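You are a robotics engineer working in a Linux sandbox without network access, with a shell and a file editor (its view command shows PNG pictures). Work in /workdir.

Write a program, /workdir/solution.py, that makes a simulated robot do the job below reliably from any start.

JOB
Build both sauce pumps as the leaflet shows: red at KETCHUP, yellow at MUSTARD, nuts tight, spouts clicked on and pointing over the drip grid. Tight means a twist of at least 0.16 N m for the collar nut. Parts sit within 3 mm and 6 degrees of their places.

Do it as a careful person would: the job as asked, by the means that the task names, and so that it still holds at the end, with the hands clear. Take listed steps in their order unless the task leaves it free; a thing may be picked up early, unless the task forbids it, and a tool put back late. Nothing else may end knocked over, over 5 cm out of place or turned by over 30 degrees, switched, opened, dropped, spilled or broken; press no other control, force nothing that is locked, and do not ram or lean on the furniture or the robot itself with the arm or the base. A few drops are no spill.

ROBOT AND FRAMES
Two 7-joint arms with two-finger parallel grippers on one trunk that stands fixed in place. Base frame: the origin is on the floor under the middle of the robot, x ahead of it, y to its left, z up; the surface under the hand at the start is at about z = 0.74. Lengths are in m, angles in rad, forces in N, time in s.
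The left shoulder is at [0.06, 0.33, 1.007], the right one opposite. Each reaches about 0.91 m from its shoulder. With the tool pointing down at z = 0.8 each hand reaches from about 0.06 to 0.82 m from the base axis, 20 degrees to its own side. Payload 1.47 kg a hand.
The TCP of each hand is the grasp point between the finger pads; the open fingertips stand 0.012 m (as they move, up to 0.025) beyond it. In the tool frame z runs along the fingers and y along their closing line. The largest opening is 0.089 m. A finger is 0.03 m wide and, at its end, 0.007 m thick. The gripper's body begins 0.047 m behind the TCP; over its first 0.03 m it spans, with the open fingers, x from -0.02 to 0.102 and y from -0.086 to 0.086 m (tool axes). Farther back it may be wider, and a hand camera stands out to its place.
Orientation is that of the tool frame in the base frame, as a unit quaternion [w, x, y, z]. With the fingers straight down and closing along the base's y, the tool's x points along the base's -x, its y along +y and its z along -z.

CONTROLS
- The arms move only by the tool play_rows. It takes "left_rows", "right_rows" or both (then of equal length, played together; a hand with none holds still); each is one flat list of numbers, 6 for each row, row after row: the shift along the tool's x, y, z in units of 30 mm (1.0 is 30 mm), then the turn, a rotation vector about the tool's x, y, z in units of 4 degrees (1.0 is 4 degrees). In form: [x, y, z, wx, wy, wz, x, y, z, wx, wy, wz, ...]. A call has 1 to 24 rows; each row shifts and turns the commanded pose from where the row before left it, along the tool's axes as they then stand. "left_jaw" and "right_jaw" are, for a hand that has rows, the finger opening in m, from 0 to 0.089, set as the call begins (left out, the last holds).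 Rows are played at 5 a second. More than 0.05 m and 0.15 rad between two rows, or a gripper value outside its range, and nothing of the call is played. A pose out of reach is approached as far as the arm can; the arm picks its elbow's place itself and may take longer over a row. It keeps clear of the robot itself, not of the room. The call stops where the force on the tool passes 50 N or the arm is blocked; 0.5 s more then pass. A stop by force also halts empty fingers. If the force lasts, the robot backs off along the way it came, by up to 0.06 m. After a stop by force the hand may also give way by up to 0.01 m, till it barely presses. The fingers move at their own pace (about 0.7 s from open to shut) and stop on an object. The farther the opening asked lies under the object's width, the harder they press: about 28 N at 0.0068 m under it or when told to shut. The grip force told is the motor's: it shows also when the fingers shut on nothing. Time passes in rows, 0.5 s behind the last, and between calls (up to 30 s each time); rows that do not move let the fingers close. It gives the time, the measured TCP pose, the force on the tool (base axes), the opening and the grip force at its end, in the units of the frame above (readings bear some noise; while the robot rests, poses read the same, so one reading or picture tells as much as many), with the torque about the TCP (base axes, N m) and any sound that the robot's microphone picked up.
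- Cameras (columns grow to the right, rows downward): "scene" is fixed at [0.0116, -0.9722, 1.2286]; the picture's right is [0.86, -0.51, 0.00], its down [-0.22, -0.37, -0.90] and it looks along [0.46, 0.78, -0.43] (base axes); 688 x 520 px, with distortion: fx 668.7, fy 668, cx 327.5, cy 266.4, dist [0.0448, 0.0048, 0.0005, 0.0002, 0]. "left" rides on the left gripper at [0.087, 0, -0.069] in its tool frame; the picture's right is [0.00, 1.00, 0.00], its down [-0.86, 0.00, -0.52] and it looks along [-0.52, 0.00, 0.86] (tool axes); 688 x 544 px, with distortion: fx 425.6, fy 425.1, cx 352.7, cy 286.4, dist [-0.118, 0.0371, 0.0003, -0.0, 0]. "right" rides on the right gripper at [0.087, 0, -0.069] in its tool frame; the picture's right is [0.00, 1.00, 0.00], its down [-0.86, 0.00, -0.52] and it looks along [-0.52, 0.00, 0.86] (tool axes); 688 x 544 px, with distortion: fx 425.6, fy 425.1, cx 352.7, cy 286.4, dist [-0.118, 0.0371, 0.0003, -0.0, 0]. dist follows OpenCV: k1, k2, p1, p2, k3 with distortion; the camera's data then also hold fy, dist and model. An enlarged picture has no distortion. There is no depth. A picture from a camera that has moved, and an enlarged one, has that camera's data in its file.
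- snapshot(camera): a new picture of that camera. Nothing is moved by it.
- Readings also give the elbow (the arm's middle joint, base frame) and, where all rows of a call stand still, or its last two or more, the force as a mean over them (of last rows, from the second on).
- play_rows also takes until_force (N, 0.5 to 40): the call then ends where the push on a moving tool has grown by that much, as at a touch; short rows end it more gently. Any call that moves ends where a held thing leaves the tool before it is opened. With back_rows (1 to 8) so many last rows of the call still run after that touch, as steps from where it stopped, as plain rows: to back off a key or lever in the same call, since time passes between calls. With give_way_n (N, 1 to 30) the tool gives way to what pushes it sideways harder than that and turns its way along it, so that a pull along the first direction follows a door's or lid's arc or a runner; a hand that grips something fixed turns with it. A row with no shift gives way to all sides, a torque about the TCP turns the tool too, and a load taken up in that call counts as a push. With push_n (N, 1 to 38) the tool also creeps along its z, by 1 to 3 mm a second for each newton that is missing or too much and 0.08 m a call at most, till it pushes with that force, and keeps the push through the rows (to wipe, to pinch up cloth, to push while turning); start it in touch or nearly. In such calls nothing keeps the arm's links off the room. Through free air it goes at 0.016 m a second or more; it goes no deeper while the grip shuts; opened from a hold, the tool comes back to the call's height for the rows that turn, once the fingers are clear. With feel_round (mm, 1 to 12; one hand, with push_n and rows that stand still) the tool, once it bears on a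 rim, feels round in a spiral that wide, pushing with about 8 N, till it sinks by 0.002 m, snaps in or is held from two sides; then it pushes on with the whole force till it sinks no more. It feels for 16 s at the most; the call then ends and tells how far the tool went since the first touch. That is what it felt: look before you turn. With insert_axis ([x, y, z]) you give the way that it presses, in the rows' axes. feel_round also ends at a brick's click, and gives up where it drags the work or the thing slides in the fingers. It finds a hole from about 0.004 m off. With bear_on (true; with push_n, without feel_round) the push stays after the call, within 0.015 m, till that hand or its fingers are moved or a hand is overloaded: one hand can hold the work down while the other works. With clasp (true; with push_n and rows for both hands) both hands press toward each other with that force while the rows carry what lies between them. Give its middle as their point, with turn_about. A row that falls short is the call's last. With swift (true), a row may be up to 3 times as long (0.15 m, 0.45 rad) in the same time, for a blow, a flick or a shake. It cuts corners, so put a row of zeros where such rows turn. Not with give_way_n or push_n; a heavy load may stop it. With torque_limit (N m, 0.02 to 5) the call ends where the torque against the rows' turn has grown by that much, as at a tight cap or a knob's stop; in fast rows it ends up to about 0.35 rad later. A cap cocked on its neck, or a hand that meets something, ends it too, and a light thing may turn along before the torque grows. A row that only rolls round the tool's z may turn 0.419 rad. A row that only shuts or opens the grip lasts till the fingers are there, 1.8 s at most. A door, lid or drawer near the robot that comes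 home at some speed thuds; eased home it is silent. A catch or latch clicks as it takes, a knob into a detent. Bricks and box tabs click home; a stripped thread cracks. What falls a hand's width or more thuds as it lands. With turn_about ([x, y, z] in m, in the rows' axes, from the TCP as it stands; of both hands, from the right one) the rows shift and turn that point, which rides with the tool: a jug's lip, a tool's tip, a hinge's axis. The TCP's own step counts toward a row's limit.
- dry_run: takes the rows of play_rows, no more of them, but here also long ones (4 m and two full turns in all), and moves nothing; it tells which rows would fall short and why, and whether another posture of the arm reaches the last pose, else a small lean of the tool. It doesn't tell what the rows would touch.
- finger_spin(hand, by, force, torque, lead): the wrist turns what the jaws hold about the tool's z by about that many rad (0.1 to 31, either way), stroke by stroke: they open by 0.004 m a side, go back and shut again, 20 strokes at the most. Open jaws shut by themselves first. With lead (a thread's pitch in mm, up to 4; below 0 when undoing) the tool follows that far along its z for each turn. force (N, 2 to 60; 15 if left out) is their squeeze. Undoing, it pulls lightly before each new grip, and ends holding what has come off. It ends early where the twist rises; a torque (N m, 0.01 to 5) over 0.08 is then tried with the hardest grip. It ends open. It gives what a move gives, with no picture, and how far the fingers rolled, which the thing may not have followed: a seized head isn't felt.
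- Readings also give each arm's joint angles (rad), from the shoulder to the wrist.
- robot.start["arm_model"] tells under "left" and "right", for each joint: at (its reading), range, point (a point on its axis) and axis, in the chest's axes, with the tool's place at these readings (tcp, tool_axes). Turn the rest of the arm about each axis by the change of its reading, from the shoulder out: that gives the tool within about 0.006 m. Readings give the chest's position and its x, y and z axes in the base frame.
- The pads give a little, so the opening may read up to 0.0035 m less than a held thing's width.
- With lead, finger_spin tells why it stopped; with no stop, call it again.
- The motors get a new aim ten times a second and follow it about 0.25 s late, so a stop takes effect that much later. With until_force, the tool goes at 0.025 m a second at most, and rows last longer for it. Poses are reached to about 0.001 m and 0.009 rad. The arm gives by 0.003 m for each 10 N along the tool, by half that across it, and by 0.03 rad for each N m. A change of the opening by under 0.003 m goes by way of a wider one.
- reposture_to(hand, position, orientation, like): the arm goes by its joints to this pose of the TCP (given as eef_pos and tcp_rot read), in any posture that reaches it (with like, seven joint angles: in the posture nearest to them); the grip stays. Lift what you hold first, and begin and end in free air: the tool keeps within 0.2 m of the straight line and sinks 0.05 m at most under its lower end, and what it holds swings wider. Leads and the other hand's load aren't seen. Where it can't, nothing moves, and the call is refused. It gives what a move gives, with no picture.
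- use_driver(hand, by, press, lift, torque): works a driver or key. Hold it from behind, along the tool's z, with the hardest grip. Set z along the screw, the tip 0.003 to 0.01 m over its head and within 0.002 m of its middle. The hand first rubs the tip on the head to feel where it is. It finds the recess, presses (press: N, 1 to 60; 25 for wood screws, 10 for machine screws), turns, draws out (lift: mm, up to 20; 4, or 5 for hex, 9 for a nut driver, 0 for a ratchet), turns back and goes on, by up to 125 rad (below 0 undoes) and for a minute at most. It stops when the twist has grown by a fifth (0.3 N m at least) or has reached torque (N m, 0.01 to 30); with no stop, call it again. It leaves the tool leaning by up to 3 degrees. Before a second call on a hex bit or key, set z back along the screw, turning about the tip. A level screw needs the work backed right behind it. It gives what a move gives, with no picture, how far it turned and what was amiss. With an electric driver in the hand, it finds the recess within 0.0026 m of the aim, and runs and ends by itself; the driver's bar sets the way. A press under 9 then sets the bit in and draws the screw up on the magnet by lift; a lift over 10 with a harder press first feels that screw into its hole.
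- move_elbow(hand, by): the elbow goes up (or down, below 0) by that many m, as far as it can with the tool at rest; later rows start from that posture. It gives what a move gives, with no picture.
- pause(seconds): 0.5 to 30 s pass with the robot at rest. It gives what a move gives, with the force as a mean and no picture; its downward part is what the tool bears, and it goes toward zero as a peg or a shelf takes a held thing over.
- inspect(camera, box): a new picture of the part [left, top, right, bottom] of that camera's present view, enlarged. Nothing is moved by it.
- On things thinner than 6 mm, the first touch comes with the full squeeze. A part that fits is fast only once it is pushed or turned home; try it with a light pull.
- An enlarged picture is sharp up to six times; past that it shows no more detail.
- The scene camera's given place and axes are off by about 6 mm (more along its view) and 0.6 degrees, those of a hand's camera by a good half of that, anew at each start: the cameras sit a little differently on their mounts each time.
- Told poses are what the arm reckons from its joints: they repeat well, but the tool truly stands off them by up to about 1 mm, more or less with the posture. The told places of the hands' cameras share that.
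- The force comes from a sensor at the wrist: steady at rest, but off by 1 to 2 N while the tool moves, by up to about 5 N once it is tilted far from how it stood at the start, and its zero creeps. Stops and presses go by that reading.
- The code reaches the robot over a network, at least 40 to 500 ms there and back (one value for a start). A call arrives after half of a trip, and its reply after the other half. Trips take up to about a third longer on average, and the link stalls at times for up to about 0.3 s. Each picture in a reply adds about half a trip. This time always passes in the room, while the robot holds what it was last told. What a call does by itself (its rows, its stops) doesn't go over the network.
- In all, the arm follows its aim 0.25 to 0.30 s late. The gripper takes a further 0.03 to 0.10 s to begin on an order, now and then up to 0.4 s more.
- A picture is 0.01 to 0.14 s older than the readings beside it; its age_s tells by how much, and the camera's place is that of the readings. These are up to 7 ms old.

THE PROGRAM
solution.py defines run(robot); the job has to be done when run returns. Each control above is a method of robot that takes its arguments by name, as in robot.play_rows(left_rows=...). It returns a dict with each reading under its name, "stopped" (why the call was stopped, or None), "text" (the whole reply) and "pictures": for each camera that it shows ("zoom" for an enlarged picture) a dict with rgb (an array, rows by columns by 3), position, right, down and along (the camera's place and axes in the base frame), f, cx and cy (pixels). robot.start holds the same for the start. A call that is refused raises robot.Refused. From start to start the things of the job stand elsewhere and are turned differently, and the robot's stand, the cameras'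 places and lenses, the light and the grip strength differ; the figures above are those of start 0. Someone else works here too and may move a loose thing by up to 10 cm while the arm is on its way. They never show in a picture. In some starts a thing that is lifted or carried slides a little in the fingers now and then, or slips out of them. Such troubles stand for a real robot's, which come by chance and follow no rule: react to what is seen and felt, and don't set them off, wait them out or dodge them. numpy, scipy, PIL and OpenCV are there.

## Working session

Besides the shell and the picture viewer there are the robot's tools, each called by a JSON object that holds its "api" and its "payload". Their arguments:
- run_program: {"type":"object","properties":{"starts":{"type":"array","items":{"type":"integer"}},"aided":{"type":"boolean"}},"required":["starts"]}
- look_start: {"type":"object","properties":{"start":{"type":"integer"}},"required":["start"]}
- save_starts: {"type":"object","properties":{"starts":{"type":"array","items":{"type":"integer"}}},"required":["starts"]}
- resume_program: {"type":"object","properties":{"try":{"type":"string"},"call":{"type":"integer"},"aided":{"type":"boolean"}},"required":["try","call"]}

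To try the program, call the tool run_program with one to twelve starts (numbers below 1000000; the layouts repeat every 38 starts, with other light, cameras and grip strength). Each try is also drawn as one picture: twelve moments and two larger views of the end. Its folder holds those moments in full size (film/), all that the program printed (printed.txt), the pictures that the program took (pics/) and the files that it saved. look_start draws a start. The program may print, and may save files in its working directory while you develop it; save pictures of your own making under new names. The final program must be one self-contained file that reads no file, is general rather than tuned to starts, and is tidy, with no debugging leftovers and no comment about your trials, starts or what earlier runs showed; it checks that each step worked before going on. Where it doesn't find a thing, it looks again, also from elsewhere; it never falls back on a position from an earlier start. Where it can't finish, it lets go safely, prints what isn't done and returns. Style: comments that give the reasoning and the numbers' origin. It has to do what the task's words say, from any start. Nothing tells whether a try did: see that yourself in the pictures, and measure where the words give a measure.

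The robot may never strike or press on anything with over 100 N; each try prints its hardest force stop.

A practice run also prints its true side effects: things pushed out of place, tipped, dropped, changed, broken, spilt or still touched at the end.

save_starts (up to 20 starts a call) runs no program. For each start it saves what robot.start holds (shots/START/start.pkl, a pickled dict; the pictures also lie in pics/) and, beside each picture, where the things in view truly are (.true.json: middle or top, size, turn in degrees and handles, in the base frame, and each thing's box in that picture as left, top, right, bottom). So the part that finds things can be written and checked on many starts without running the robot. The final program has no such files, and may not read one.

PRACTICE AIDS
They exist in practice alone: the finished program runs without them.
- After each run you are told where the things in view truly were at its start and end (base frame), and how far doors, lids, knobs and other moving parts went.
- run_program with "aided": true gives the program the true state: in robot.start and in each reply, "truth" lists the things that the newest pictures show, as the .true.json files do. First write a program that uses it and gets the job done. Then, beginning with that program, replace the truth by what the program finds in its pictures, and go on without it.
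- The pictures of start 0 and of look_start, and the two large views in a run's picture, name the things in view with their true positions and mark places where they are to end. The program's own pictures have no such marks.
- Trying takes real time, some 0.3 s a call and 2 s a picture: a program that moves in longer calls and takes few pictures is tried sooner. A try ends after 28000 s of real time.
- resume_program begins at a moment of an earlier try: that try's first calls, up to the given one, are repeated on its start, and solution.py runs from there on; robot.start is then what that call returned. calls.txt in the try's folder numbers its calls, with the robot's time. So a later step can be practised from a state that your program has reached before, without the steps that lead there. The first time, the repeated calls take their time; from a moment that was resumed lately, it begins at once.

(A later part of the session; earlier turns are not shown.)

{"api": "run_program", "payload": {"starts": [3,5,8,10,12,14,15], "aided": true}}

```text
start 3: the program ran to its end; ended at 1873 s after 1042 calls; force stops 0; side effects: none; picture: runs/036_start3/film.png
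truly, at the start (base frame, m): sauce pump stand middle [0.62, -0.09, 0.773], turned -90.0 degrees; drip grid middle [0.498, -0.385, 0.753], turned -90.0 degrees; red sauce jar middle [0.716, 0.428, 0.79], turned 87.0 degrees; pump lid middle [0.725, 0.145, 0.755], turned -90.0 degrees; pump cylinder middle [0.717, 0.277, 0.8], turned -20.0 degrees; valve ball middle [0.408, -0.148, 0.748], turned -16.0 degrees; return spring middle [0.479, -0.101, 0.767], turned -10.0 degrees; red-tipped plunger middle [0.63, 0.232, 0.794], turned -90.0 degrees; portion ring middle [0.441, 0.015, 0.747], turned 132.0 degrees; yellow sauce jar middle [0.725, -0.445, 0.794], turned -90.0 degrees; pump lid middle [0.73, -0.317, 0.755], turned 92.0 degrees; pump cylinder middle [0.483, -0.577, 0.796], turned -40.0 degrees; valve ball middle [0.753, 0.008, 0.748], turned 125.0 degrees; return spring middle [0.766, -0.092, 0.767], turned -21.0 degrees; yellow-tipped plunger middle [0.63, -0.412, 0.794], turned -90.0 degrees; portion ring middle [0.765, -0.049, 0.747], turned 89.0 degrees
truly, at the end (base frame, m): sauce pump stand middle [0.62, -0.09, 0.773], turned -90.0 degrees; drip grid middle [0.561, -0.09, 0.757], turned -90.0 degrees; red sauce jar middle [0.65, -0.031, 0.798], turned 101.0 degrees; pump lid middle [0.691, 0.046, 0.786], turned -64.0 degrees; pump cylinder middle [0.717, 0.277, 0.8], turned -20.0 degrees; valve ball middle [0.408, -0.148, 0.748], turned -16.0 degrees; return spring middle [0.479, -0.101, 0.767], turned -10.0 degrees; red-tipped plunger middle [0.63, 0.232, 0.794], turned -90.0 degrees; portion ring middle [0.441, 0.015, 0.747], turned 132.0 degrees; yellow sauce jar middle [0.65, -0.15, 0.798], turned -30.0 degrees; pump lid middle [0.73,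 -0.317, 0.755], turned 92.0 degrees; pump cylinder middle [0.483, -0.577, 0.796], turned -40.0 degrees; valve ball middle [0.49, 0.12, 0.752], turned 109.0 degrees; return spring middle [0.491, -0.201, 0.767], turned -21.0 degrees; yellow-tipped plunger middle [0.63, -0.412, 0.794], turned -90.0 degrees; portion ring middle [0.511, 0.18, 0.751], turned 133.0 degrees
grid of the red pump: the fingers did not close on the grid
grid of the red pump: the grid is not where it was seen
lid of the red pump: the lid is not on its seat
lid of the red pump: the fingers did not close on the lid
lid of the red pump: the fingers did not close on the lid
Not done: gave up on the lid of the red pump.

start 5: the program ran to its end; ended at 886 s after 555 calls; force stops 0; side effects: none; picture: runs/036_start5/film.png
truly, at the start (base frame, m): sauce pump stand middle [0.524, -0.137, 0.773], turned 13.0 degrees; drip grid middle [0.411, -0.437, 0.753], turned -88.0 degrees; red sauce jar middle [0.521, 0.337, 0.79], turned 2.0 degrees; pump lid middle [0.602, 0.2, 0.755], turned -81.0 degrees; pump cylinder middle [0.441, 0.213, 0.8], turned 84.0 degrees; valve ball middle [0.636, 0.011, 0.748], turned 64.0 degrees; return spring middle [0.354, 0.238, 0.771], turned -63.0 degrees; red-tipped plunger middle [0.499, 0.176, 0.794], turned -88.0 degrees; portion ring middle [0.348, -0.141, 0.747], turned -36.0 degrees; yellow sauce jar middle [0.64, -0.489, 0.794], turned -88.0 degrees; pump lid middle [0.641, -0.356, 0.755], turned 48.0 degrees; pump cylinder middle [0.505, -0.506, 0.8], turned 3.0 degrees; valve ball middle [0.524, -0.336, 0.752], turned 106.0 degrees; return spring middle [0.339, -0.261, 0.767], turned 9.0 degrees; yellow-tipped plunger middle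 [0.544, -0.459, 0.794], turned -88.0 degrees; portion ring middle [0.47, -0.643, 0.747], turned 153.0 degrees
truly, at the end (base frame, m): sauce pump stand middle [0.524, -0.137, 0.773], turned 13.0 degrees; drip grid middle [0.538, -0.194, 0.757], turned 13.0 degrees; red sauce jar middle [0.457, -0.122, 0.798], turned -45.0 degrees; pump lid middle [0.458, -0.123, 0.852], turned -112.0 degrees; pump cylinder middle [0.458, -0.123, 0.827], turned 52.0 degrees; valve ball middle [0.579, -0.052, 0.859], turned 12.0 degrees; return spring middle [0.354, 0.238, 0.771], turned -63.0 degrees; red-tipped plunger middle [0.499, 0.176, 0.794], turned -88.0 degrees; portion ring middle [0.348, -0.141, 0.747], turned -36.0 degrees; yellow sauce jar middle [0.574, -0.093, 0.798], turned -45.0 degrees; pump lid middle [0.574, -0.093, 0.852], turned 77.0 degrees; pump cylinder middle [0.574, -0.093, 0.827], turned 46.0 degrees; valve ball middle [0.458, -0.123, 0.783], turned 137.0 degrees; return spring middle [0.339, -0.261, 0.767], turned 9.0 degrees; yellow-tipped plunger middle [0.573, -0.478, 0.755], turned 71.0 degrees; portion ring middle [0.47, -0.643, 0.747], turned 153.0 degrees
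ball of the red pump: the ball slipped out of the fingers
ball of the yellow pump: no hand can move the ball
ball of the yellow pump: no hand can move the ball
ball of the yellow pump: no hand can move the ball
Not done: gave up on the ball of the yellow pump.

start 8: the program ran to its end; ended at 2288 s after 1400 calls; force stops 0; side effects: none; picture: runs/036_start8/film.png
truly, at the start (base frame, m): sauce pump stand middle [0.562, 0.028, 0.773], turned -89.0 degrees; drip grid middle [0.448, -0.285, 0.753], turned -90.0 degrees; red sauce jar middle [0.675, 0.365, 0.794], turned -90.0 degrees; pump lid middle [0.663, 0.229, 0.755], turned -71.0 degrees; pump cylinder middle [0.487, 0.409, 0.8], turned 42.0 degrees; valve ball middle [0.379, 0.159, 0.748], turned -97.0 degrees; return spring middle [0.763, 0.075, 0.767], turned -125.0 degrees; red-tipped plunger middle [0.58, 0.332, 0.794], turned -90.0 degrees; portion ring middle [0.58, 0.462, 0.747], turned 165.0 degrees; yellow sauce jar middle [0.675, -0.345, 0.794], turned -90.0 degrees; pump lid middle [0.675, -0.225, 0.755], turned -90.0 degrees; pump cylinder middle [0.491, -0.484, 0.796], turned 59.0 degrees; valve ball middle [0.418, -0.139, 0.748], turned -103.0 degrees; return spring middle [0.77, -0.094, 0.767], turned -3.0 degrees; yellow-tipped plunger middle [0.58, -0.312, 0.794], turned -90.0 degrees; portion ring middle [0.592, -0.27, 0.751], turned 38.0 degrees
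truly, at the end (base frame, m): sauce pump stand middle [0.562, 0.028, 0.773], turned -89.0 degrees; drip grid middle [0.503, 0.027, 0.757], turned -89.0 degrees; red sauce jar middle [0.592, 0.088, 0.798], turned -125.0 degrees; pump lid middle [0.592, 0.087, 0.852], turned -120.0 degrees; pump cylinder middle [0.592, 0.087, 0.827], turned 163.0 degrees; red-tipped plunger middle [0.591, 0.087, 0.882], turned 145.0 degrees; portion ring middle [0.592, 0.087, 0.895], turned 46.0 degrees; yellow sauce jar middle [0.594, -0.031, 0.798], turned -67.0 degrees; pump lid middle [0.594, -0.031, 0.852], turned -83.0 degrees; pump cylinder middle [0.594, -0.032, 0.827], turned -39.0 degrees; yellow-tipped plunger middle [0.594, -0.032, 0.882], turned 157.0 degrees; portion ring middle [0.594, -0.032, 0.895], turned 128.0 degrees; collar nut middle [0.592, 0.087, 0.879], turned 34.0 degrees; red spout middle [0.556, 0.087, 0.935], turned -89.0 degrees; collar nut middle [0.594, -0.032, 0.879], turned 51.0 degrees; yellow spout middle [0.558, -0.033, 0.935], turned -89.0 degrees
cylinder of the red pump: the cylinder is not on its seat
spring of the yellow pump: the spring slipped out of the fingers
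nut of the red pump: the nut slipped out of the fingers
Both pumps are built.

start 10: the program ran to its end; ended at 318 s after 211 calls; force stops 0; side effects: none; picture: runs/036_start10/film.png
truly, at the start (base frame, m): sauce pump stand middle [0.582, -0.133, 0.773], turned -99.0 degrees; drip grid middle [0.504, -0.425, 0.753], turned -89.0 degrees; red sauce jar middle [0.725, 0.215, 0.794], turned -90.0 degrees; pump lid middle [0.725, 0.095, 0.755], turned -90.0 degrees; pump cylinder middle [0.49, 0.302, 0.796], turned -20.0 degrees; valve ball middle [0.433, -0.211, 0.748], turned 7.0 degrees; return spring middle [0.486, 0.204, 0.771], turned -45.0 degrees; red-tipped plunger middle [0.63, 0.182, 0.794], turned -90.0 degrees; portion ring middle [0.86, 0.173, 0.747], turned 4.0 degrees; yellow sauce jar middle [0.732, -0.48, 0.794], turned -89.0 degrees; pump lid middle [0.73, -0.36, 0.755], turned -89.0 degrees; pump cylinder middle [0.671, -0.658, 0.796], turned -174.0 degrees; valve ball middle [0.44, -0.087, 0.748], turned 127.0 degrees; return spring middle [0.766, -0.233, 0.767], turned 36.0 degrees; yellow-tipped plunger middle [0.637, -0.449, 0.794], turned -89.0 degrees; portion ring middle [0.53, -0.637, 0.747], turned -13.0 degrees
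truly, at the end (base frame, m): sauce pump stand middle [0.582, -0.133, 0.773], turned -99.0 degrees; drip grid middle [0.539, -0.304, 0.79], turned -91.0 degrees; red sauce jar middle [0.725, 0.215, 0.794], turned -90.0 degrees; pump lid middle [0.725, 0.095, 0.755], turned -90.0 degrees; pump cylinder middle [0.49, 0.302, 0.796], turned -20.0 degrees; valve ball middle [0.433, -0.211, 0.748], turned 7.0 degrees; return spring middle [0.486, 0.204, 0.771], turned -45.0 degrees; red-tipped plunger middle [0.63, 0.182, 0.794], turned -90.0 degrees; portion ring middle [0.86, 0.173, 0.747], turned 4.0 degrees; yellow sauce jar middle [0.732, -0.48, 0.794], turned -89.0 degrees; pump lid middle [0.73, -0.36, 0.755], turned -89.0 degrees; pump cylinder middle [0.671, -0.658, 0.796], turned -174.0 degrees; valve ball middle [0.44, -0.087, 0.748], turned 127.0 degrees; return spring middle [0.766, -0.233, 0.767], turned 36.0 degrees; yellow-tipped plunger middle [0.637, -0.449, 0.794], turned -89.0 degrees; portion ring middle [0.53, -0.637, 0.747], turned -13.0 degrees
grid of the red pump: the fingers met something at the grid
grid of the red pump: the grid is not where it was seen
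grid of the red pump: the grid slipped out of the fingers
Not done: gave up on the grid of the red pump.

start 12: the program ran to its end; ended at 2047 s after 993 calls; force stops 0; side effects: none; picture: runs/036_start12/film.png
truly, at the start (base frame, m): sauce pump stand middle [0.586, -0.192, 0.773], turned 12.0 degrees; drip grid middle [0.382, -0.469, 0.753], turned -91.0 degrees; red sauce jar middle [0.625, 0.165, 0.794], turned -90.0 degrees; pump lid middle [0.625, 0.045, 0.755], turned -90.0 degrees; pump cylinder middle [0.364, -0.127, 0.796], turned 140.0 degrees; valve ball middle [0.719, 0.042, 0.748], turned 13.0 degrees; return spring middle [0.616, -0.043, 0.767], turned 25.0 degrees; red-tipped plunger middle [0.53, 0.132, 0.794], turned -90.0 degrees; portion ring middle [0.337, -0.002, 0.747], turned 135.0 degrees; yellow sauce jar middle [0.617, -0.542, 0.794], turned 169.0 degrees; pump lid middle [0.599, -0.419, 0.755], turned -179.0 degrees; pump cylinder middle [0.723, -0.468, 0.796], turned -120.0 degrees; valve ball middle [0.723, -0.38, 0.748], turned -14.0 degrees; return spring middle [0.383, -0.221, 0.767], turned -155.0 degrees; yellow-tipped plunger middle [0.514, -0.497, 0.794], turned -91.0 degrees; portion ring middle [0.643, -0.713, 0.747], turned -49.0 degrees
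truly, at the end (base frame, m): sauce pump stand middle [0.586, -0.192, 0.773], turned 12.0 degrees; drip grid middle [0.599, -0.251, 0.757], turned -168.0 degrees; red sauce jar middle [0.523, -0.176, 0.798], turned -60.0 degrees; pump lid middle [0.522, -0.177, 0.852], turned -115.0 degrees; pump cylinder middle [0.64, -0.151, 0.827], turned -17.0 degrees; red-tipped plunger middle [0.523, -0.177, 0.882], turned 113.0 degrees; portion ring middle [0.337, -0.002, 0.747], turned 135.0 degrees; yellow sauce jar middle [0.64, -0.15, 0.798], turned -153.0 degrees; pump lid middle [0.639, -0.15, 0.852], turned -172.0 degrees; pump cylinder middle [0.523, -0.177, 0.827], turned 142.0 degrees; yellow-tipped plunger middle [0.64, -0.15, 0.882], turned 85.0 degrees; portion ring middle [0.643, -0.713, 0.747], turned -49.0 degrees; collar nut middle [0.523, -0.177, 0.879], turned -132.0 degrees; red spout middle [0.438, 0.064, 0.759], turned -132.0 degrees; collar nut middle [0.64, -0.151, 0.879], turned 90.0 degrees; yellow spout middle [0.45, -0.412, 0.759], turned 179.0 degrees
jar of the red pump: the red jar is not on its seat
plunger of the yellow pump: the yellow plunger slipped out of the fingers
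ring of the red pump: no hand can move the ring
ring of the red pump: no hand can move the ring
ring of the red pump: no hand can move the ring
Not done: gave up on the ring of the red pump.

start 14: the program ran to its end; ended at 2532 s after 1330 calls; force stops 0; side effects: none; picture: runs/036_start14/film.png
truly, at the start (base frame, m): sauce pump stand middle [0.599, -0.048, 0.773], turned -87.0 degrees; drip grid middle [0.448, -0.335, 0.753], turned -90.0 degrees; red sauce jar middle [0.658, 0.342, 0.794], turned -91.0 degrees; pump lid middle [0.656, 0.222, 0.755], turned -91.0 degrees; pump cylinder middle [0.504, 0.277, 0.8], turned -80.0 degrees; valve ball middle [0.733, 0.182, 0.748], turned -146.0 degrees; return spring middle [0.668, 0.109, 0.767], turned 88.0 degrees; red-tipped plunger middle [0.562, 0.311, 0.794], turned -91.0 degrees; portion ring middle [0.783, 0.172, 0.747], turned 79.0 degrees; yellow sauce jar middle [0.675, -0.395, 0.794], turned -90.0 degrees; pump lid middle [0.675, -0.275, 0.755], turned -90.0 degrees; pump cylinder middle [0.58, -0.42, 0.8], turned -90.0 degrees; valve ball middle [0.426, -0.061, 0.748], turned -97.0 degrees; return spring middle [0.581, -0.48, 0.767], turned -46.0 degrees; yellow-tipped plunger middle [0.58, -0.362, 0.794], turned -90.0 degrees; portion ring middle [0.564, -0.293, 0.751], turned -11.0 degrees
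truly, at the end (base frame, m): sauce pump stand middle [0.599, -0.048, 0.773], turned -87.0 degrees; drip grid middle [0.54, -0.051, 0.757], turned -87.0 degrees; red sauce jar middle [0.627, 0.012, 0.798], turned -139.0 degrees; pump lid middle [0.626, 0.013, 0.852], turned -20.0 degrees; pump cylinder middle [0.626, 0.013, 0.827], turned 156.0 degrees; red-tipped plunger middle [0.626, 0.014, 0.882], turned 142.0 degrees; portion ring middle [0.626, 0.013, 0.895], turned 45.0 degrees; yellow sauce jar middle [0.633, -0.107, 0.798], turned -62.0 degrees; pump lid middle [0.632, -0.107, 0.852], turned -76.0 degrees; pump cylinder middle [0.632, -0.108, 0.827], turned -152.0 degrees; yellow-tipped plunger middle [0.631, -0.108, 0.882], turned -167.0 degrees; portion ring middle [0.631, -0.107, 0.895], turned 34.0 degrees; collar nut middle [0.626, 0.013, 0.879], turned -19.0 degrees; red spout middle [0.59, 0.012, 0.935], turned -87.0 degrees; collar nut middle [0.632, -0.108, 0.879], turned -151.0 degrees; yellow spout middle [0.596, -0.109, 0.935], turned -88.0 degrees
lid of the red pump: the lid slipped out of the fingers
ball of the red pump: the fingers met something at the ball
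plunger of the red pump: the red plunger slipped out of the fingers
nut of the red pump: the nut slipped out of the fingers
Both pumps are built.

start 15: the program ran to its end; ended at 3332 s after 2418 calls; force stops 0; side effects: none; picture: runs/036_start15/film.png
truly, at the start (base frame, m): sauce pump stand middle [0.628, -0.018, 0.773], turned -91.0 degrees; drip grid middle [0.498, -0.335, 0.753], turned -90.0 degrees; red sauce jar middle [0.725, 0.315, 0.794], turned -90.0 degrees; pump lid middle [0.725, 0.195, 0.755], turned -90.0 degrees; pump cylinder middle [0.672, 0.481, 0.796], turned -71.0 degrees; valve ball middle [0.424, 0.125, 0.748], turned 97.0 degrees; return spring middle [0.487, 0.068, 0.767], turned 73.0 degrees; red-tipped plunger middle [0.63, 0.282, 0.794], turned -90.0 degrees; portion ring middle [0.842, 0.418, 0.747], turned 46.0 degrees; yellow sauce jar middle [0.737, -0.387, 0.794], turned 116.0 degrees; pump lid middle [0.739, -0.256, 0.755], turned 9.0 degrees; pump cylinder middle [0.483, -0.542, 0.796], turned 119.0 degrees; valve ball middle [0.542, -0.187, 0.748], turned 61.0 degrees; return spring middle [0.809, -0.139, 0.767], turned 119.0 degrees; yellow-tipped plunger middle [0.63, -0.362, 0.794], turned -90.0 degrees; portion ring middle [0.478, -0.089, 0.747], turned -178.0 degrees
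truly, at the end (base frame, m): sauce pump stand middle [0.628, -0.018, 0.773], turned -91.0 degrees; drip grid middle [0.569, -0.017, 0.757], turned -91.0 degrees; red sauce jar middle [0.658, 0.041, 0.798], turned -122.0 degrees; pump lid middle [0.658, 0.041, 0.852], turned -106.0 degrees; pump cylinder middle [0.657, 0.041, 0.827], turned -117.0 degrees; valve ball middle [0.165, -0.089, 0.054], turned 37.0 degrees; return spring middle [0.452, 0.09, 0.767], turned 92.0 degrees; red-tipped plunger middle [0.63, 0.282, 0.794], turned -90.0 degrees; portion ring middle [0.842, 0.418, 0.747], turned 46.0 degrees; yellow sauce jar middle [0.657, -0.079, 0.798], turned 177.0 degrees; pump lid middle [0.657, -0.078, 0.852], turned -177.0 degrees; pump cylinder middle [0.657, -0.078, 0.827], turned -87.0 degrees; return spring middle [0.809, -0.139, 0.767], turned 119.0 degrees; yellow-tipped plunger middle [0.63, -0.362, 0.794], turned -90.0 degrees; portion ring middle [0.478, -0.089, 0.747], turned -178.0 degrees; collar nut middle [0.588, 0.474, 0.749], turned 174.0 degrees
lid of the yellow pump: the lid slipped out of the fingers
lid of the yellow pump: the lid slipped out of the fingers
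cylinder of the yellow pump: the cylinder is not on its seat
ball of the red pump: the ball is not on its seat
ball of the yellow pump: no ball stands ready
ball of the yellow pump: no ball stands ready
ball of the yellow pump: no ball stands ready
Not done: gave up on the ball of the yellow pump.
```

```bash
cd /workdir; ls runs | tail -20; wc -l src/*.py; cat dev/mk.sh; cat dev/x4.py
```

```text
030_start4
031_start4
032_start4
033_start4
034_start13
034_start2
034_start9
035_start0
035_start1
035_start2
035_start3
035_start5
035_start6
036_start10
036_start12
036_start14
036_start15
036_start3
036_start5
036_start8
   142 src/a_base.py
   178 src/b_shapes.py
   195 src/c_vision.py
   121 src/d_plan.py
   244 src/e1_bench.py
   197 src/e2_fallen.py
   223 src/f_hand.py
   241 src/g_planner.py
   305 src/h_work.py
   482 src/i_job.py
  2328 total
#!/bin/bash
# mk.sh [resume-state-path] [experiment-file] | final
cd /workdir
if [ "$1" = final ]; then cat src/*.py | grep -v '#DBG$' > solution.py
else cat src/*.py $2 > solution.py; [ -n "$1" ] && sed -i "s|^RESUME = None|RESUME = '/workdir/$1'|" solution.py; fi
python3 -m py_compile solution.py && wc -l solution.py

# Practice harness: lets go of a carried part now and then.
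_insert, _call = Job.insert, Hand.call
FUSE, CHANCE, RATE = [None], [None], 0.12
def insert(self, pump, route, sighted):
    if CHANCE[0] is None: CHANCE[0] = np.random.default_rng(int(self.stand.pose.p[0] * 1e3) + 1)
    c, hand = CHANCE[0], route.hand
    if c.uniform() < RATE:
        goal = self.goal(hand.thing.kind, pump)
        end = goal.pose.shifted(goal.rise * UP) @ spun(route.last_spin) @ hand.hold.inverse()
        share = min(c.uniform(0, 1.15), 1.0); log('INDUCE', hand.thing, round(share, 2))
        last = hand.posture(hand.drawn_in(end)); room = self.planner.room(hand, hand.width)
        mid = hand.forward(hand.joints + share * (last - hand.joints))[0]
        goal = end if share == 1 else next(p for p in (mid.at_height(z) for z in np.arange(hand.pose.p[2], 1.2, 0.01)) if room(hand.drawn_in(p)) > 0.029)
        self.go(hand, hand.drawn_in(goal))
        log('DROP', hand.thing, hand.pose @ hand.hold); thing, hand.thing = hand.thing, None
        hand.follow(between(hand.target, hand.target.shifted(0.0 if share == 1 else 0.02 * unit((end.p - goal.p) * [1, 1, 0])), 0.01), hand.width + 0.006, still=3)
        hand.thing = thing
        hand.set_jaw(0.0)
    return _insert(self, pump, route, sighted)
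Job.insert = insert
```

```bash
cd /workdir; cat src/a_base.py src/b_shapes.py
```

```text
"""Builds the two sauce pumps in the leaflet's order.

The hand cameras survey the table and are calibrated on a jar.  Every part is then
measured from close by, gripped where the hand has room, measured again in the fingers
and lowered onto its measured seat under a force guard.  A last look checks the seat.
Lengths are in metres, save in the tables of shapes and grips, which are in millimetres.
"""
from collections import Counter, namedtuple
from copy import copy
from itertools import chain, islice, product

import cv2
import numpy as np
from scipy.fft import fft2, ifft2
from scipy.ndimage import gaussian_filter1d
from scipy.optimize import least_squares
from scipy.spatial.transform import Rotation
import pickle, time, traceback  #DBG
LOG = open('log.txt', 'w')  #DBG
np.set_printoptions(precision=4, suppress=True, linewidth=220)  #DBG
def log(*a): print(*a, file=LOG, flush=True)  #DBG
CALLS, TRUTH, SHOTS, T0 = [0], [], [], time.time()  #DBG
def trace(H, control, arguments, r):  #DBG
    CALLS[0] += 1  #DBG
    if 'truth' in r: TRUTH[:] = r['truth']  #DBG
    more = [l[:110] for l in r['text'].split('\n') if l and not l.startswith(('left_', 'right_', 'chest', 't:')) and 'joints allow' not in l and 'picture' not in l]  #DBG
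    opts = {k: (len(v) // 6 if k.endswith('rows') else np.round(v, 4).tolist()) for k, v in arguments.items() if k not in ('hand', 'position', 'orientation', 'like', 'camera', 'box', 'seconds', 'insert_axis')}  #DBG
    if control not in ('pause', 'snapshot', 'inspect') or more: log(f"    c{CALLS[0]} {r['t']:.1f} {H.side[0]} {control[:4]}", ' '.join(f"{k.split('_')[-1]}={v}" for k, v in opts.items()), H.pose, f'w{H.width*1e3:.1f} f', H.force.round(1), f'mz{H.moment[2]:.2f} q3={H.joints[2]:.1f} q7={H.joints[6]:.1f}', *more)  #DBG
def keep(H, view, picture):  #DBG
    view.number = CALLS[0]; SHOTS.append(dict(call=CALLS[0], side=H.side, mount=H.mount.copy(), tool=(H.pose.p, H.pose.R, H.width), truth=list(TRUTH)))  #DBG
    pickle.dump(SHOTS, open('shots.pkl', 'wb'))  #DBG
def note(**k):  #DBG
    SHOTS[-1].update({a: (b.p, b.R) if isinstance(b, Pose) else b for a, b in k.items()}); pickle.dump(SHOTS, open('shots.pkl', 'wb'))  #DBG
def versus(thing, pose=None):  #DBG
    pose = pose or thing.pose; c = pose @ ((thing.shape.corners.min(0) + thing.shape.corners.max(0)) / 2)  #DBG
    T = [t for t in TRUTH if {'lid': 'pump lid', 'ring': 'portion'}.get(thing.kind, thing.kind) in t['name']]  #DBG
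    if not T: return ''  #DBG
    t = min(T, key=lambda t: np.linalg.norm(t['centre'] - c))  #DBG
    return f"TRUTH {((t['centre'] - c) * 1e3).round(1)} y{t['yaw']:.0f} t{t.get('tilt', 0):.0f}"  #DBG

LENIENT = False  #DBG
def truth_off(thing, pose):  #DBG
    c = pose @ ((thing.shape.corners.min(0) + thing.shape.corners.max(0)) / 2)  #DBG
    T = [t['centre'] - c for t in TRUTH if {'lid': 'pump lid', 'ring': 'portion'}.get(thing.kind, thing.kind) in t['name']]  #DBG
    return min(T, key=np.linalg.norm) if T else None  #DBG
MM = 0.001
UP = np.array([0.0, 0.0, 1.0])
TABLE = 0.740               # the table's top, from the task
TRAY_FLOOR = TABLE + 0.004  # the trays are 4 mm thick


class Setback(Exception):
    """A step did not work; the hand is free to try it again."""


class Refusal(Setback):
    """The robot would not make a move."""


class Slip(Setback):
    """A part left the fingers."""


# ---------------------------------------------------------------- geometry

def turn(vector):
    return cv2.Rodrigues(np.asarray(vector, float))[0]


def rotvec(R):
    return Rotation.from_matrix(R).as_rotvec()


def wrap(angle):
    return (angle + np.pi) % (2 * np.pi) - np.pi


def unit(v):
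    return v / (np.linalg.norm(v, axis=-1, keepdims=True) + 1e-12)


def level(angle):
    """The horizontal unit vector (or vectors) of a compass angle."""
    return np.stack([np.cos(angle), np.sin(angle), np.zeros_like(angle)], -1)


def compass(v):
    return np.arctan2(v[1], v[0])


def apart(a, b):
    """Distance as seen from above."""
    return np.linalg.norm((a - b)[..., :2], axis=-1)


def lattice(xs, ys, zs):
    return np.stack(np.meshgrid(xs, ys, zs, indexing='ij'), -1).reshape(-1, 3)


def spread(half, step):
    """Evenly spaced numbers from -half to half, 0 among them."""
    n = int(np.ceil(half / step))
    return np.arange(-n, n + 1) * step


def aim(heading, tilt=0.0):
    """Tool axes with the camera's side toward heading and the fingers leaning that way by
    tilt.  The closing line stays level, so the pads stay upright at any tilt."""
    c, s = np.cos(tilt), np.sin(tilt)
    return turn(heading * UP) @ np.array([[c, 0, s], [0, -1, 0], [s, 0, -c]])


class Pose:
    """Position p and axes R of a frame.  pose @ x maps a pose or points out of that frame."""

    def __init__(self, p=(0, 0, 0), R=np.eye(3)):
        self.p, self.R = np.array(p, float), R

    def __matmul__(self, other):
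        if isinstance(other, Pose):
            return Pose(self @ other.p, self.R @ other.R)
        return np.asarray(other) @ self.R.T + self.p

    def inverse(self):
        return Pose(-self.R.T @ self.p, self.R.T)

    def shifted(self, by):
        return Pose(self.p + by, self.R)

    def at_height(self, z):
        return Pose([self.p[0], self.p[1], z], self.R)

    def turned(self, vector, about):
        R = turn(vector)
        return Pose(about + R @ (self.p - about), R @ self.R)

    @property
    def yaw(self):
        return compass(self.R[:, 0])

    def __repr__(self): return f'[{self.p[0]*1e3:.1f} {self.p[1]*1e3:.1f} {self.p[2]*1e3:.1f} y{np.degrees(self.yaw):.1f} t{np.degrees(np.arccos(min(1,abs(self.R[2,2])))):.1f}]'  #DBG


# ---------------------------------------------------------------- shapes

class Solid:
    """A block, or a drum about its own z, given by its middle's pose and its half sizes."""

    def __init__(self, pose, half, is_round):
        self.pose, self.half, self.is_round = pose, np.array(half, float), is_round

    def corners(self, margin=0.0):
        a, b, c = self.half + margin
        if not self.is_round:
            return self.pose @ lattice([-a, a], [-b, b], [-c, c])
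        rim = a * level(np.arange(16) * np.pi / 8)
        return self.pose @ np.r_[rim - c * UP, rim + c * UP]

    def cloud(self):
        """Points on its surface, about 12 mm apart."""
        points = lattice(*[np.linspace(-h, h, int(h / 0.006) + 2) for h in self.half])
        points = points[(np.abs(points) >= self.half - 1e-9).any(1)]
        if self.is_round:
            points[:, :2] *= self.half[0] / np.maximum(np.hypot(points[:, :1], points[:, 1:2]), self.half[0])
        return self.pose @ points

    def contains(self, points, depth):
        local = np.abs(self.pose.inverse() @ points)
        within = apart(local, 0) < self.half[0] - depth if self.is_round else True
        return within & (local < self.half - depth).all(-1)

    def hides(self, points, eye):
        """Whether the lines of sight cross the solid, shrunk so that it spares its own edges."""
        P = self.pose.inverse() @ points
        d = self.pose.inverse() @ eye - P + 1e-12
        half = self.half - 0.0005
        ends = np.sort([(-half - P) / d, (half - P) / d], axis=0)
        first, last = np.maximum(ends[0].max(1), 0), ends[1].min(1)
        if self.is_round:
            dd, pd, pp = ((u[:, :2] * v[:, :2]).sum(1) for u, v in ((d, d), (P, d), (P, P)))
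            root = np.sqrt(np.maximum(pd * pd - dd * (pp - half[0] ** 2), 0))
            first, last = np.maximum(first, (-pd - root) / dd), np.minimum(last, (-pd + root) / dd)
        return first < last

    def flanks(self, eye):
        """The two lines along which a drum's side meets its background."""
        r, _, c = self.half
        local = self.pose.inverse() @ eye
        opening = np.arccos(r / max(np.hypot(local[0], local[1]), r))
        feet = r * level(compass(local) + np.array([-opening, opening]))
        return np.concatenate([line(self.pose @ (f - c * UP) / MM, self.pose @ (f + c * UP) / MM) for f in feet])


def drum(radius, low, high, x=0.0, y=0.0):
    middle = np.array([x, y, (low + high) / 2])
    return Solid(Pose(middle * MM), np.array([radius, radius, (high - low) / 2]) * MM, True)


def block(xs, ys, zs):
    spans = np.array([xs, ys, zs]) * MM
    return Solid(Pose(spans.mean(1)), np.ptp(spans, axis=1) / 2, False)


def pipe(radius, start, end, height):
    """A drum that lies along x."""
    middle = np.array([(start + end) / 2, 0, height]) * MM
    return Solid(Pose(middle, turn([0, np.pi / 2, 0])), np.array([radius, radius, (end - start) / 2]) * MM, True)


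# An edge is an array of rows [point, direction], about 1.2 mm apart on small parts.

def line(a, b):
    a, b = np.array(a) * MM, np.array(b) * MM
    n = int(np.clip(np.linalg.norm(b - a) / 0.0015, 3, 50))
    return np.c_[a + np.outer((np.arange(n) + 0.5) / n, b - a), np.tile(unit(b - a), (n, 1))]


def circle(radius, height, x=0.0, y=0.0):
    n = int(np.clip(2 * np.pi * radius / 1.2, 32, 120))
    out = level(np.arange(n) * 2 * np.pi / n)
    return np.c_[(radius * out + [x, y, height]) * MM, np.cross(UP, out)]


def frame(xs, ys, height, corner=0.0):
    """A level rectangle, less its rounded corners."""
    (x0, x1), (y0, y1) = xs, ys
    return np.concatenate([line((x0 + corner, y, height), (x1 - corner, y, height)) for y in ys]
                          + [line((x, y0 + corner, height), (x, y1 - corner, height)) for x in xs])


class Shape:
    """A thing in its own frame: origin under the middle of its foot, z up when it stands.
    flanks are the drums whose sides show as edges; colour is what the points of skin show."""

    def __init__(self, solids, edges, flanks=(), colour=None, skin=()):
        self.solids, self.edges, self.flanks = solids, edges, flanks
        self.colour, self.skin = colour, skin
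        self.corners = np.concatenate([s.corners() for s in solids])
        self.cloud = np.concatenate([s.cloud() for s in solids])
        self.middle = (self.corners.min(0) + self.corners.max(0)) / 2
        self.reach = np.linalg.norm(self.corners - self.middle, axis=1).max()
        self.height = self.corners[:, 2].max()
        self.radius = solids[0].half[0] if solids[0].is_round else solids[0].half[:2].min()

    def contains(self, points, depth=0.001):
        return np.any([solid.contains(points, depth) for solid in self.solids], axis=0)

    def visible(self, rows, eye):
        return rows[~np.any([s.hides(rows[:, :3], eye) for s in self.solids], axis=0)]

    def outline(self, pose, eye):
        """The edges that show from the eye, in the base frame."""
        eye = pose.inverse() @ eye
        rows = self.visible(np.concatenate(self.edges + [s.flanks(eye) for s in self.flanks]), eye)
        return np.c_[pose @ rows[:, :3], rows[:, 3:] @ pose.R.T]


class MirrorBall(Shape):
    def outline(self, pose, eye):
        """Its rim is faint, as it mirrors the table; the mirrored horizon is its strong edge."""
        middle = pose @ (self.radius * UP)
        sight = unit(eye - middle)
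        round_about = level(np.arange(40) * np.pi / 20)
        rim = unit(round_about - np.outer(round_about @ sight, sight))
        horizon = unit(round_about + sight)
        return np.concatenate([np.c_[middle + self.radius * n, unit(np.roll(n, -1, 0) - np.roll(n, 1, 0))]
                               for n in (rim, horizon)])


# Sizes were measured in enlarged pictures and by the gripper's opening.
WELL_X, WELL_Y, RECESS_Y = 60, 30, -59.5  # in the stand, whose front is toward its -y
SLAT_PITCH = 14


def tray(side):
    """A tray with its row of holders, which runs either way (side 1 or -1), or bare (0)."""
    holders = [(19.5, 16, 85), (15.5, 16, 28), (7.3, 16, -30), (7.6, 11, -85)] if side else []
    rims = ([block((-130, 130), (k * 166.5, k * 170), (0, 14.5)) for k in (-1, 1)]
            + [block((k * 126.5, k * 130), (-170, 170), (0, 14.5)) for k in (-1, 1)]
            + [drum(9, 0, 14.5, x, y) for x in (-128, 128) for y in (-168, 168)])  # the rounded corners
    return Shape(rims + [drum(r, 4, h, side * x, 10) for r, h, x in holders],
                 [frame((-129.7, 129.7), (-169.2, 169.2), 14, 18)] + [circle(r, h, side * x, 10)[::3] for r, h, x in holders],
                 colour='teal', skin=[frame((-120, 120), (-160, 160), 4)])


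SHAPES = {
    'tray': tray(0),
    'stand': Shape([block((-122, 122), (-30, 92), (0, 65.6)), block((-122, 122), (-92, -30), (0, 8)),
                    block((-90, 90), (-92, -89), (8, 14.5))]
                   + [block((k * 87, k * 90), (-92, -30), (8, 14.5)) for k in (-1, 1)],
                   [circle(47.5, 65.6, -WELL_X, WELL_Y), circle(47.5, 65.6, WELL_X, WELL_Y),
                    frame((-122, 122), (-30, 92), 65.6), frame((-122, 122), (-92, 92), 8),
                    frame((-87, 87), (-89, 0), 14.5), frame((-90, 90), (-92, 0), 14.5)]),
    'grid': Shape([block((-85, 85), (-27.3, 27.3), (0, 16))],
                  [frame((-84.6, 84.6), (-26.9, 26.9), height, 7) for height in (1.2, 17.5)]
                  + [frame((-82.5, 82.5), (-25.3, 25.3), 17.5, 4)]
                  + [line((x + side, -18, 15.7), (x + side, 18, 15.7))[::2]
                     for x in np.arange(-5, 6) * SLAT_PITCH for side in (-1.6, 1.6)],
                  colour='dark', skin=[frame((-77, 77), (-15, 15), 16)]),
    'jar': Shape([drum(46.4, 0, 100)], [circle(46.45, 100), circle(43.85, 100)], [drum(46.5, 5, 98)],
                 'sauce', [circle(45.1, 100), circle(46.4, 70)]),
    'lid': Shape([drum(47.5, 7, 10), drum(22.8, 10, 22), drum(42, 0, 7)],
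                 [circle(47.4, 10), circle(22.3, 22), circle(16.8, 22)], colour='pale', skin=[circle(36, 10)]),
    'cylinder': Shape([drum(21, 93, 97.7), drum(15.4, 1, 93), drum(16, 98, 110.4)],
                      [circle(15, 112), circle(13.5, 112), circle(12.5, 110.5), circle(16, 110), circle(21, 97.3),
                       circle(15.4, 1.5)], [drum(15.5, 2, 93)],
                      'pale', [circle(18.5, 98), circle(15, 50)]),
    'ball': MirrorBall([drum(8, 0, 16)], [], colour='mirror', skin=[circle(3, 16)]),
    'spring': Shape([drum(11.3, 0, 54)], [circle(11.3, 54), circle(9.7, 54), circle(11.3, 1)], [drum(11.2, 2, 53)]),
    'plunger': Shape([drum(12, 0, 14), drum(6, 14, 100)],
                     [circle(4.8, 100), circle(6, 98.6), circle(6, 88), circle(12, 14)], [drum(6, 16, 98)],
                     'sauce', [circle(2.5, 100), circle(6, 94), circle(9.5, 14)]),
    'nut': Shape([drum(22, 0, 19)], [circle(21.5, 19), circle(7.3, 19), circle(21.9, 0.3)], colour='dark',
                 skin=[circle(14, 19), circle(22, 10)]),
    'ring': Shape([drum(11, 0, 14)], [circle(10.7, 14), circle(6.6, 14), circle(10.9, 0.3)], [drum(10.9, 1, 13)],
                  'blue', [circle(8.8, 14), circle(11, 7)]),
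    'spout': Shape([drum(16.9, 0, 29.8), pipe(4.65, 15, 84, 20.25)], [circle(15, 30), circle(17, 28), circle(17, 0.3)],
                   [drum(17, 1, 27), pipe(4.65, 18, 78, 20.25)], 'sauce', [circle(9, 30), circle(17, 13)]),
}
```

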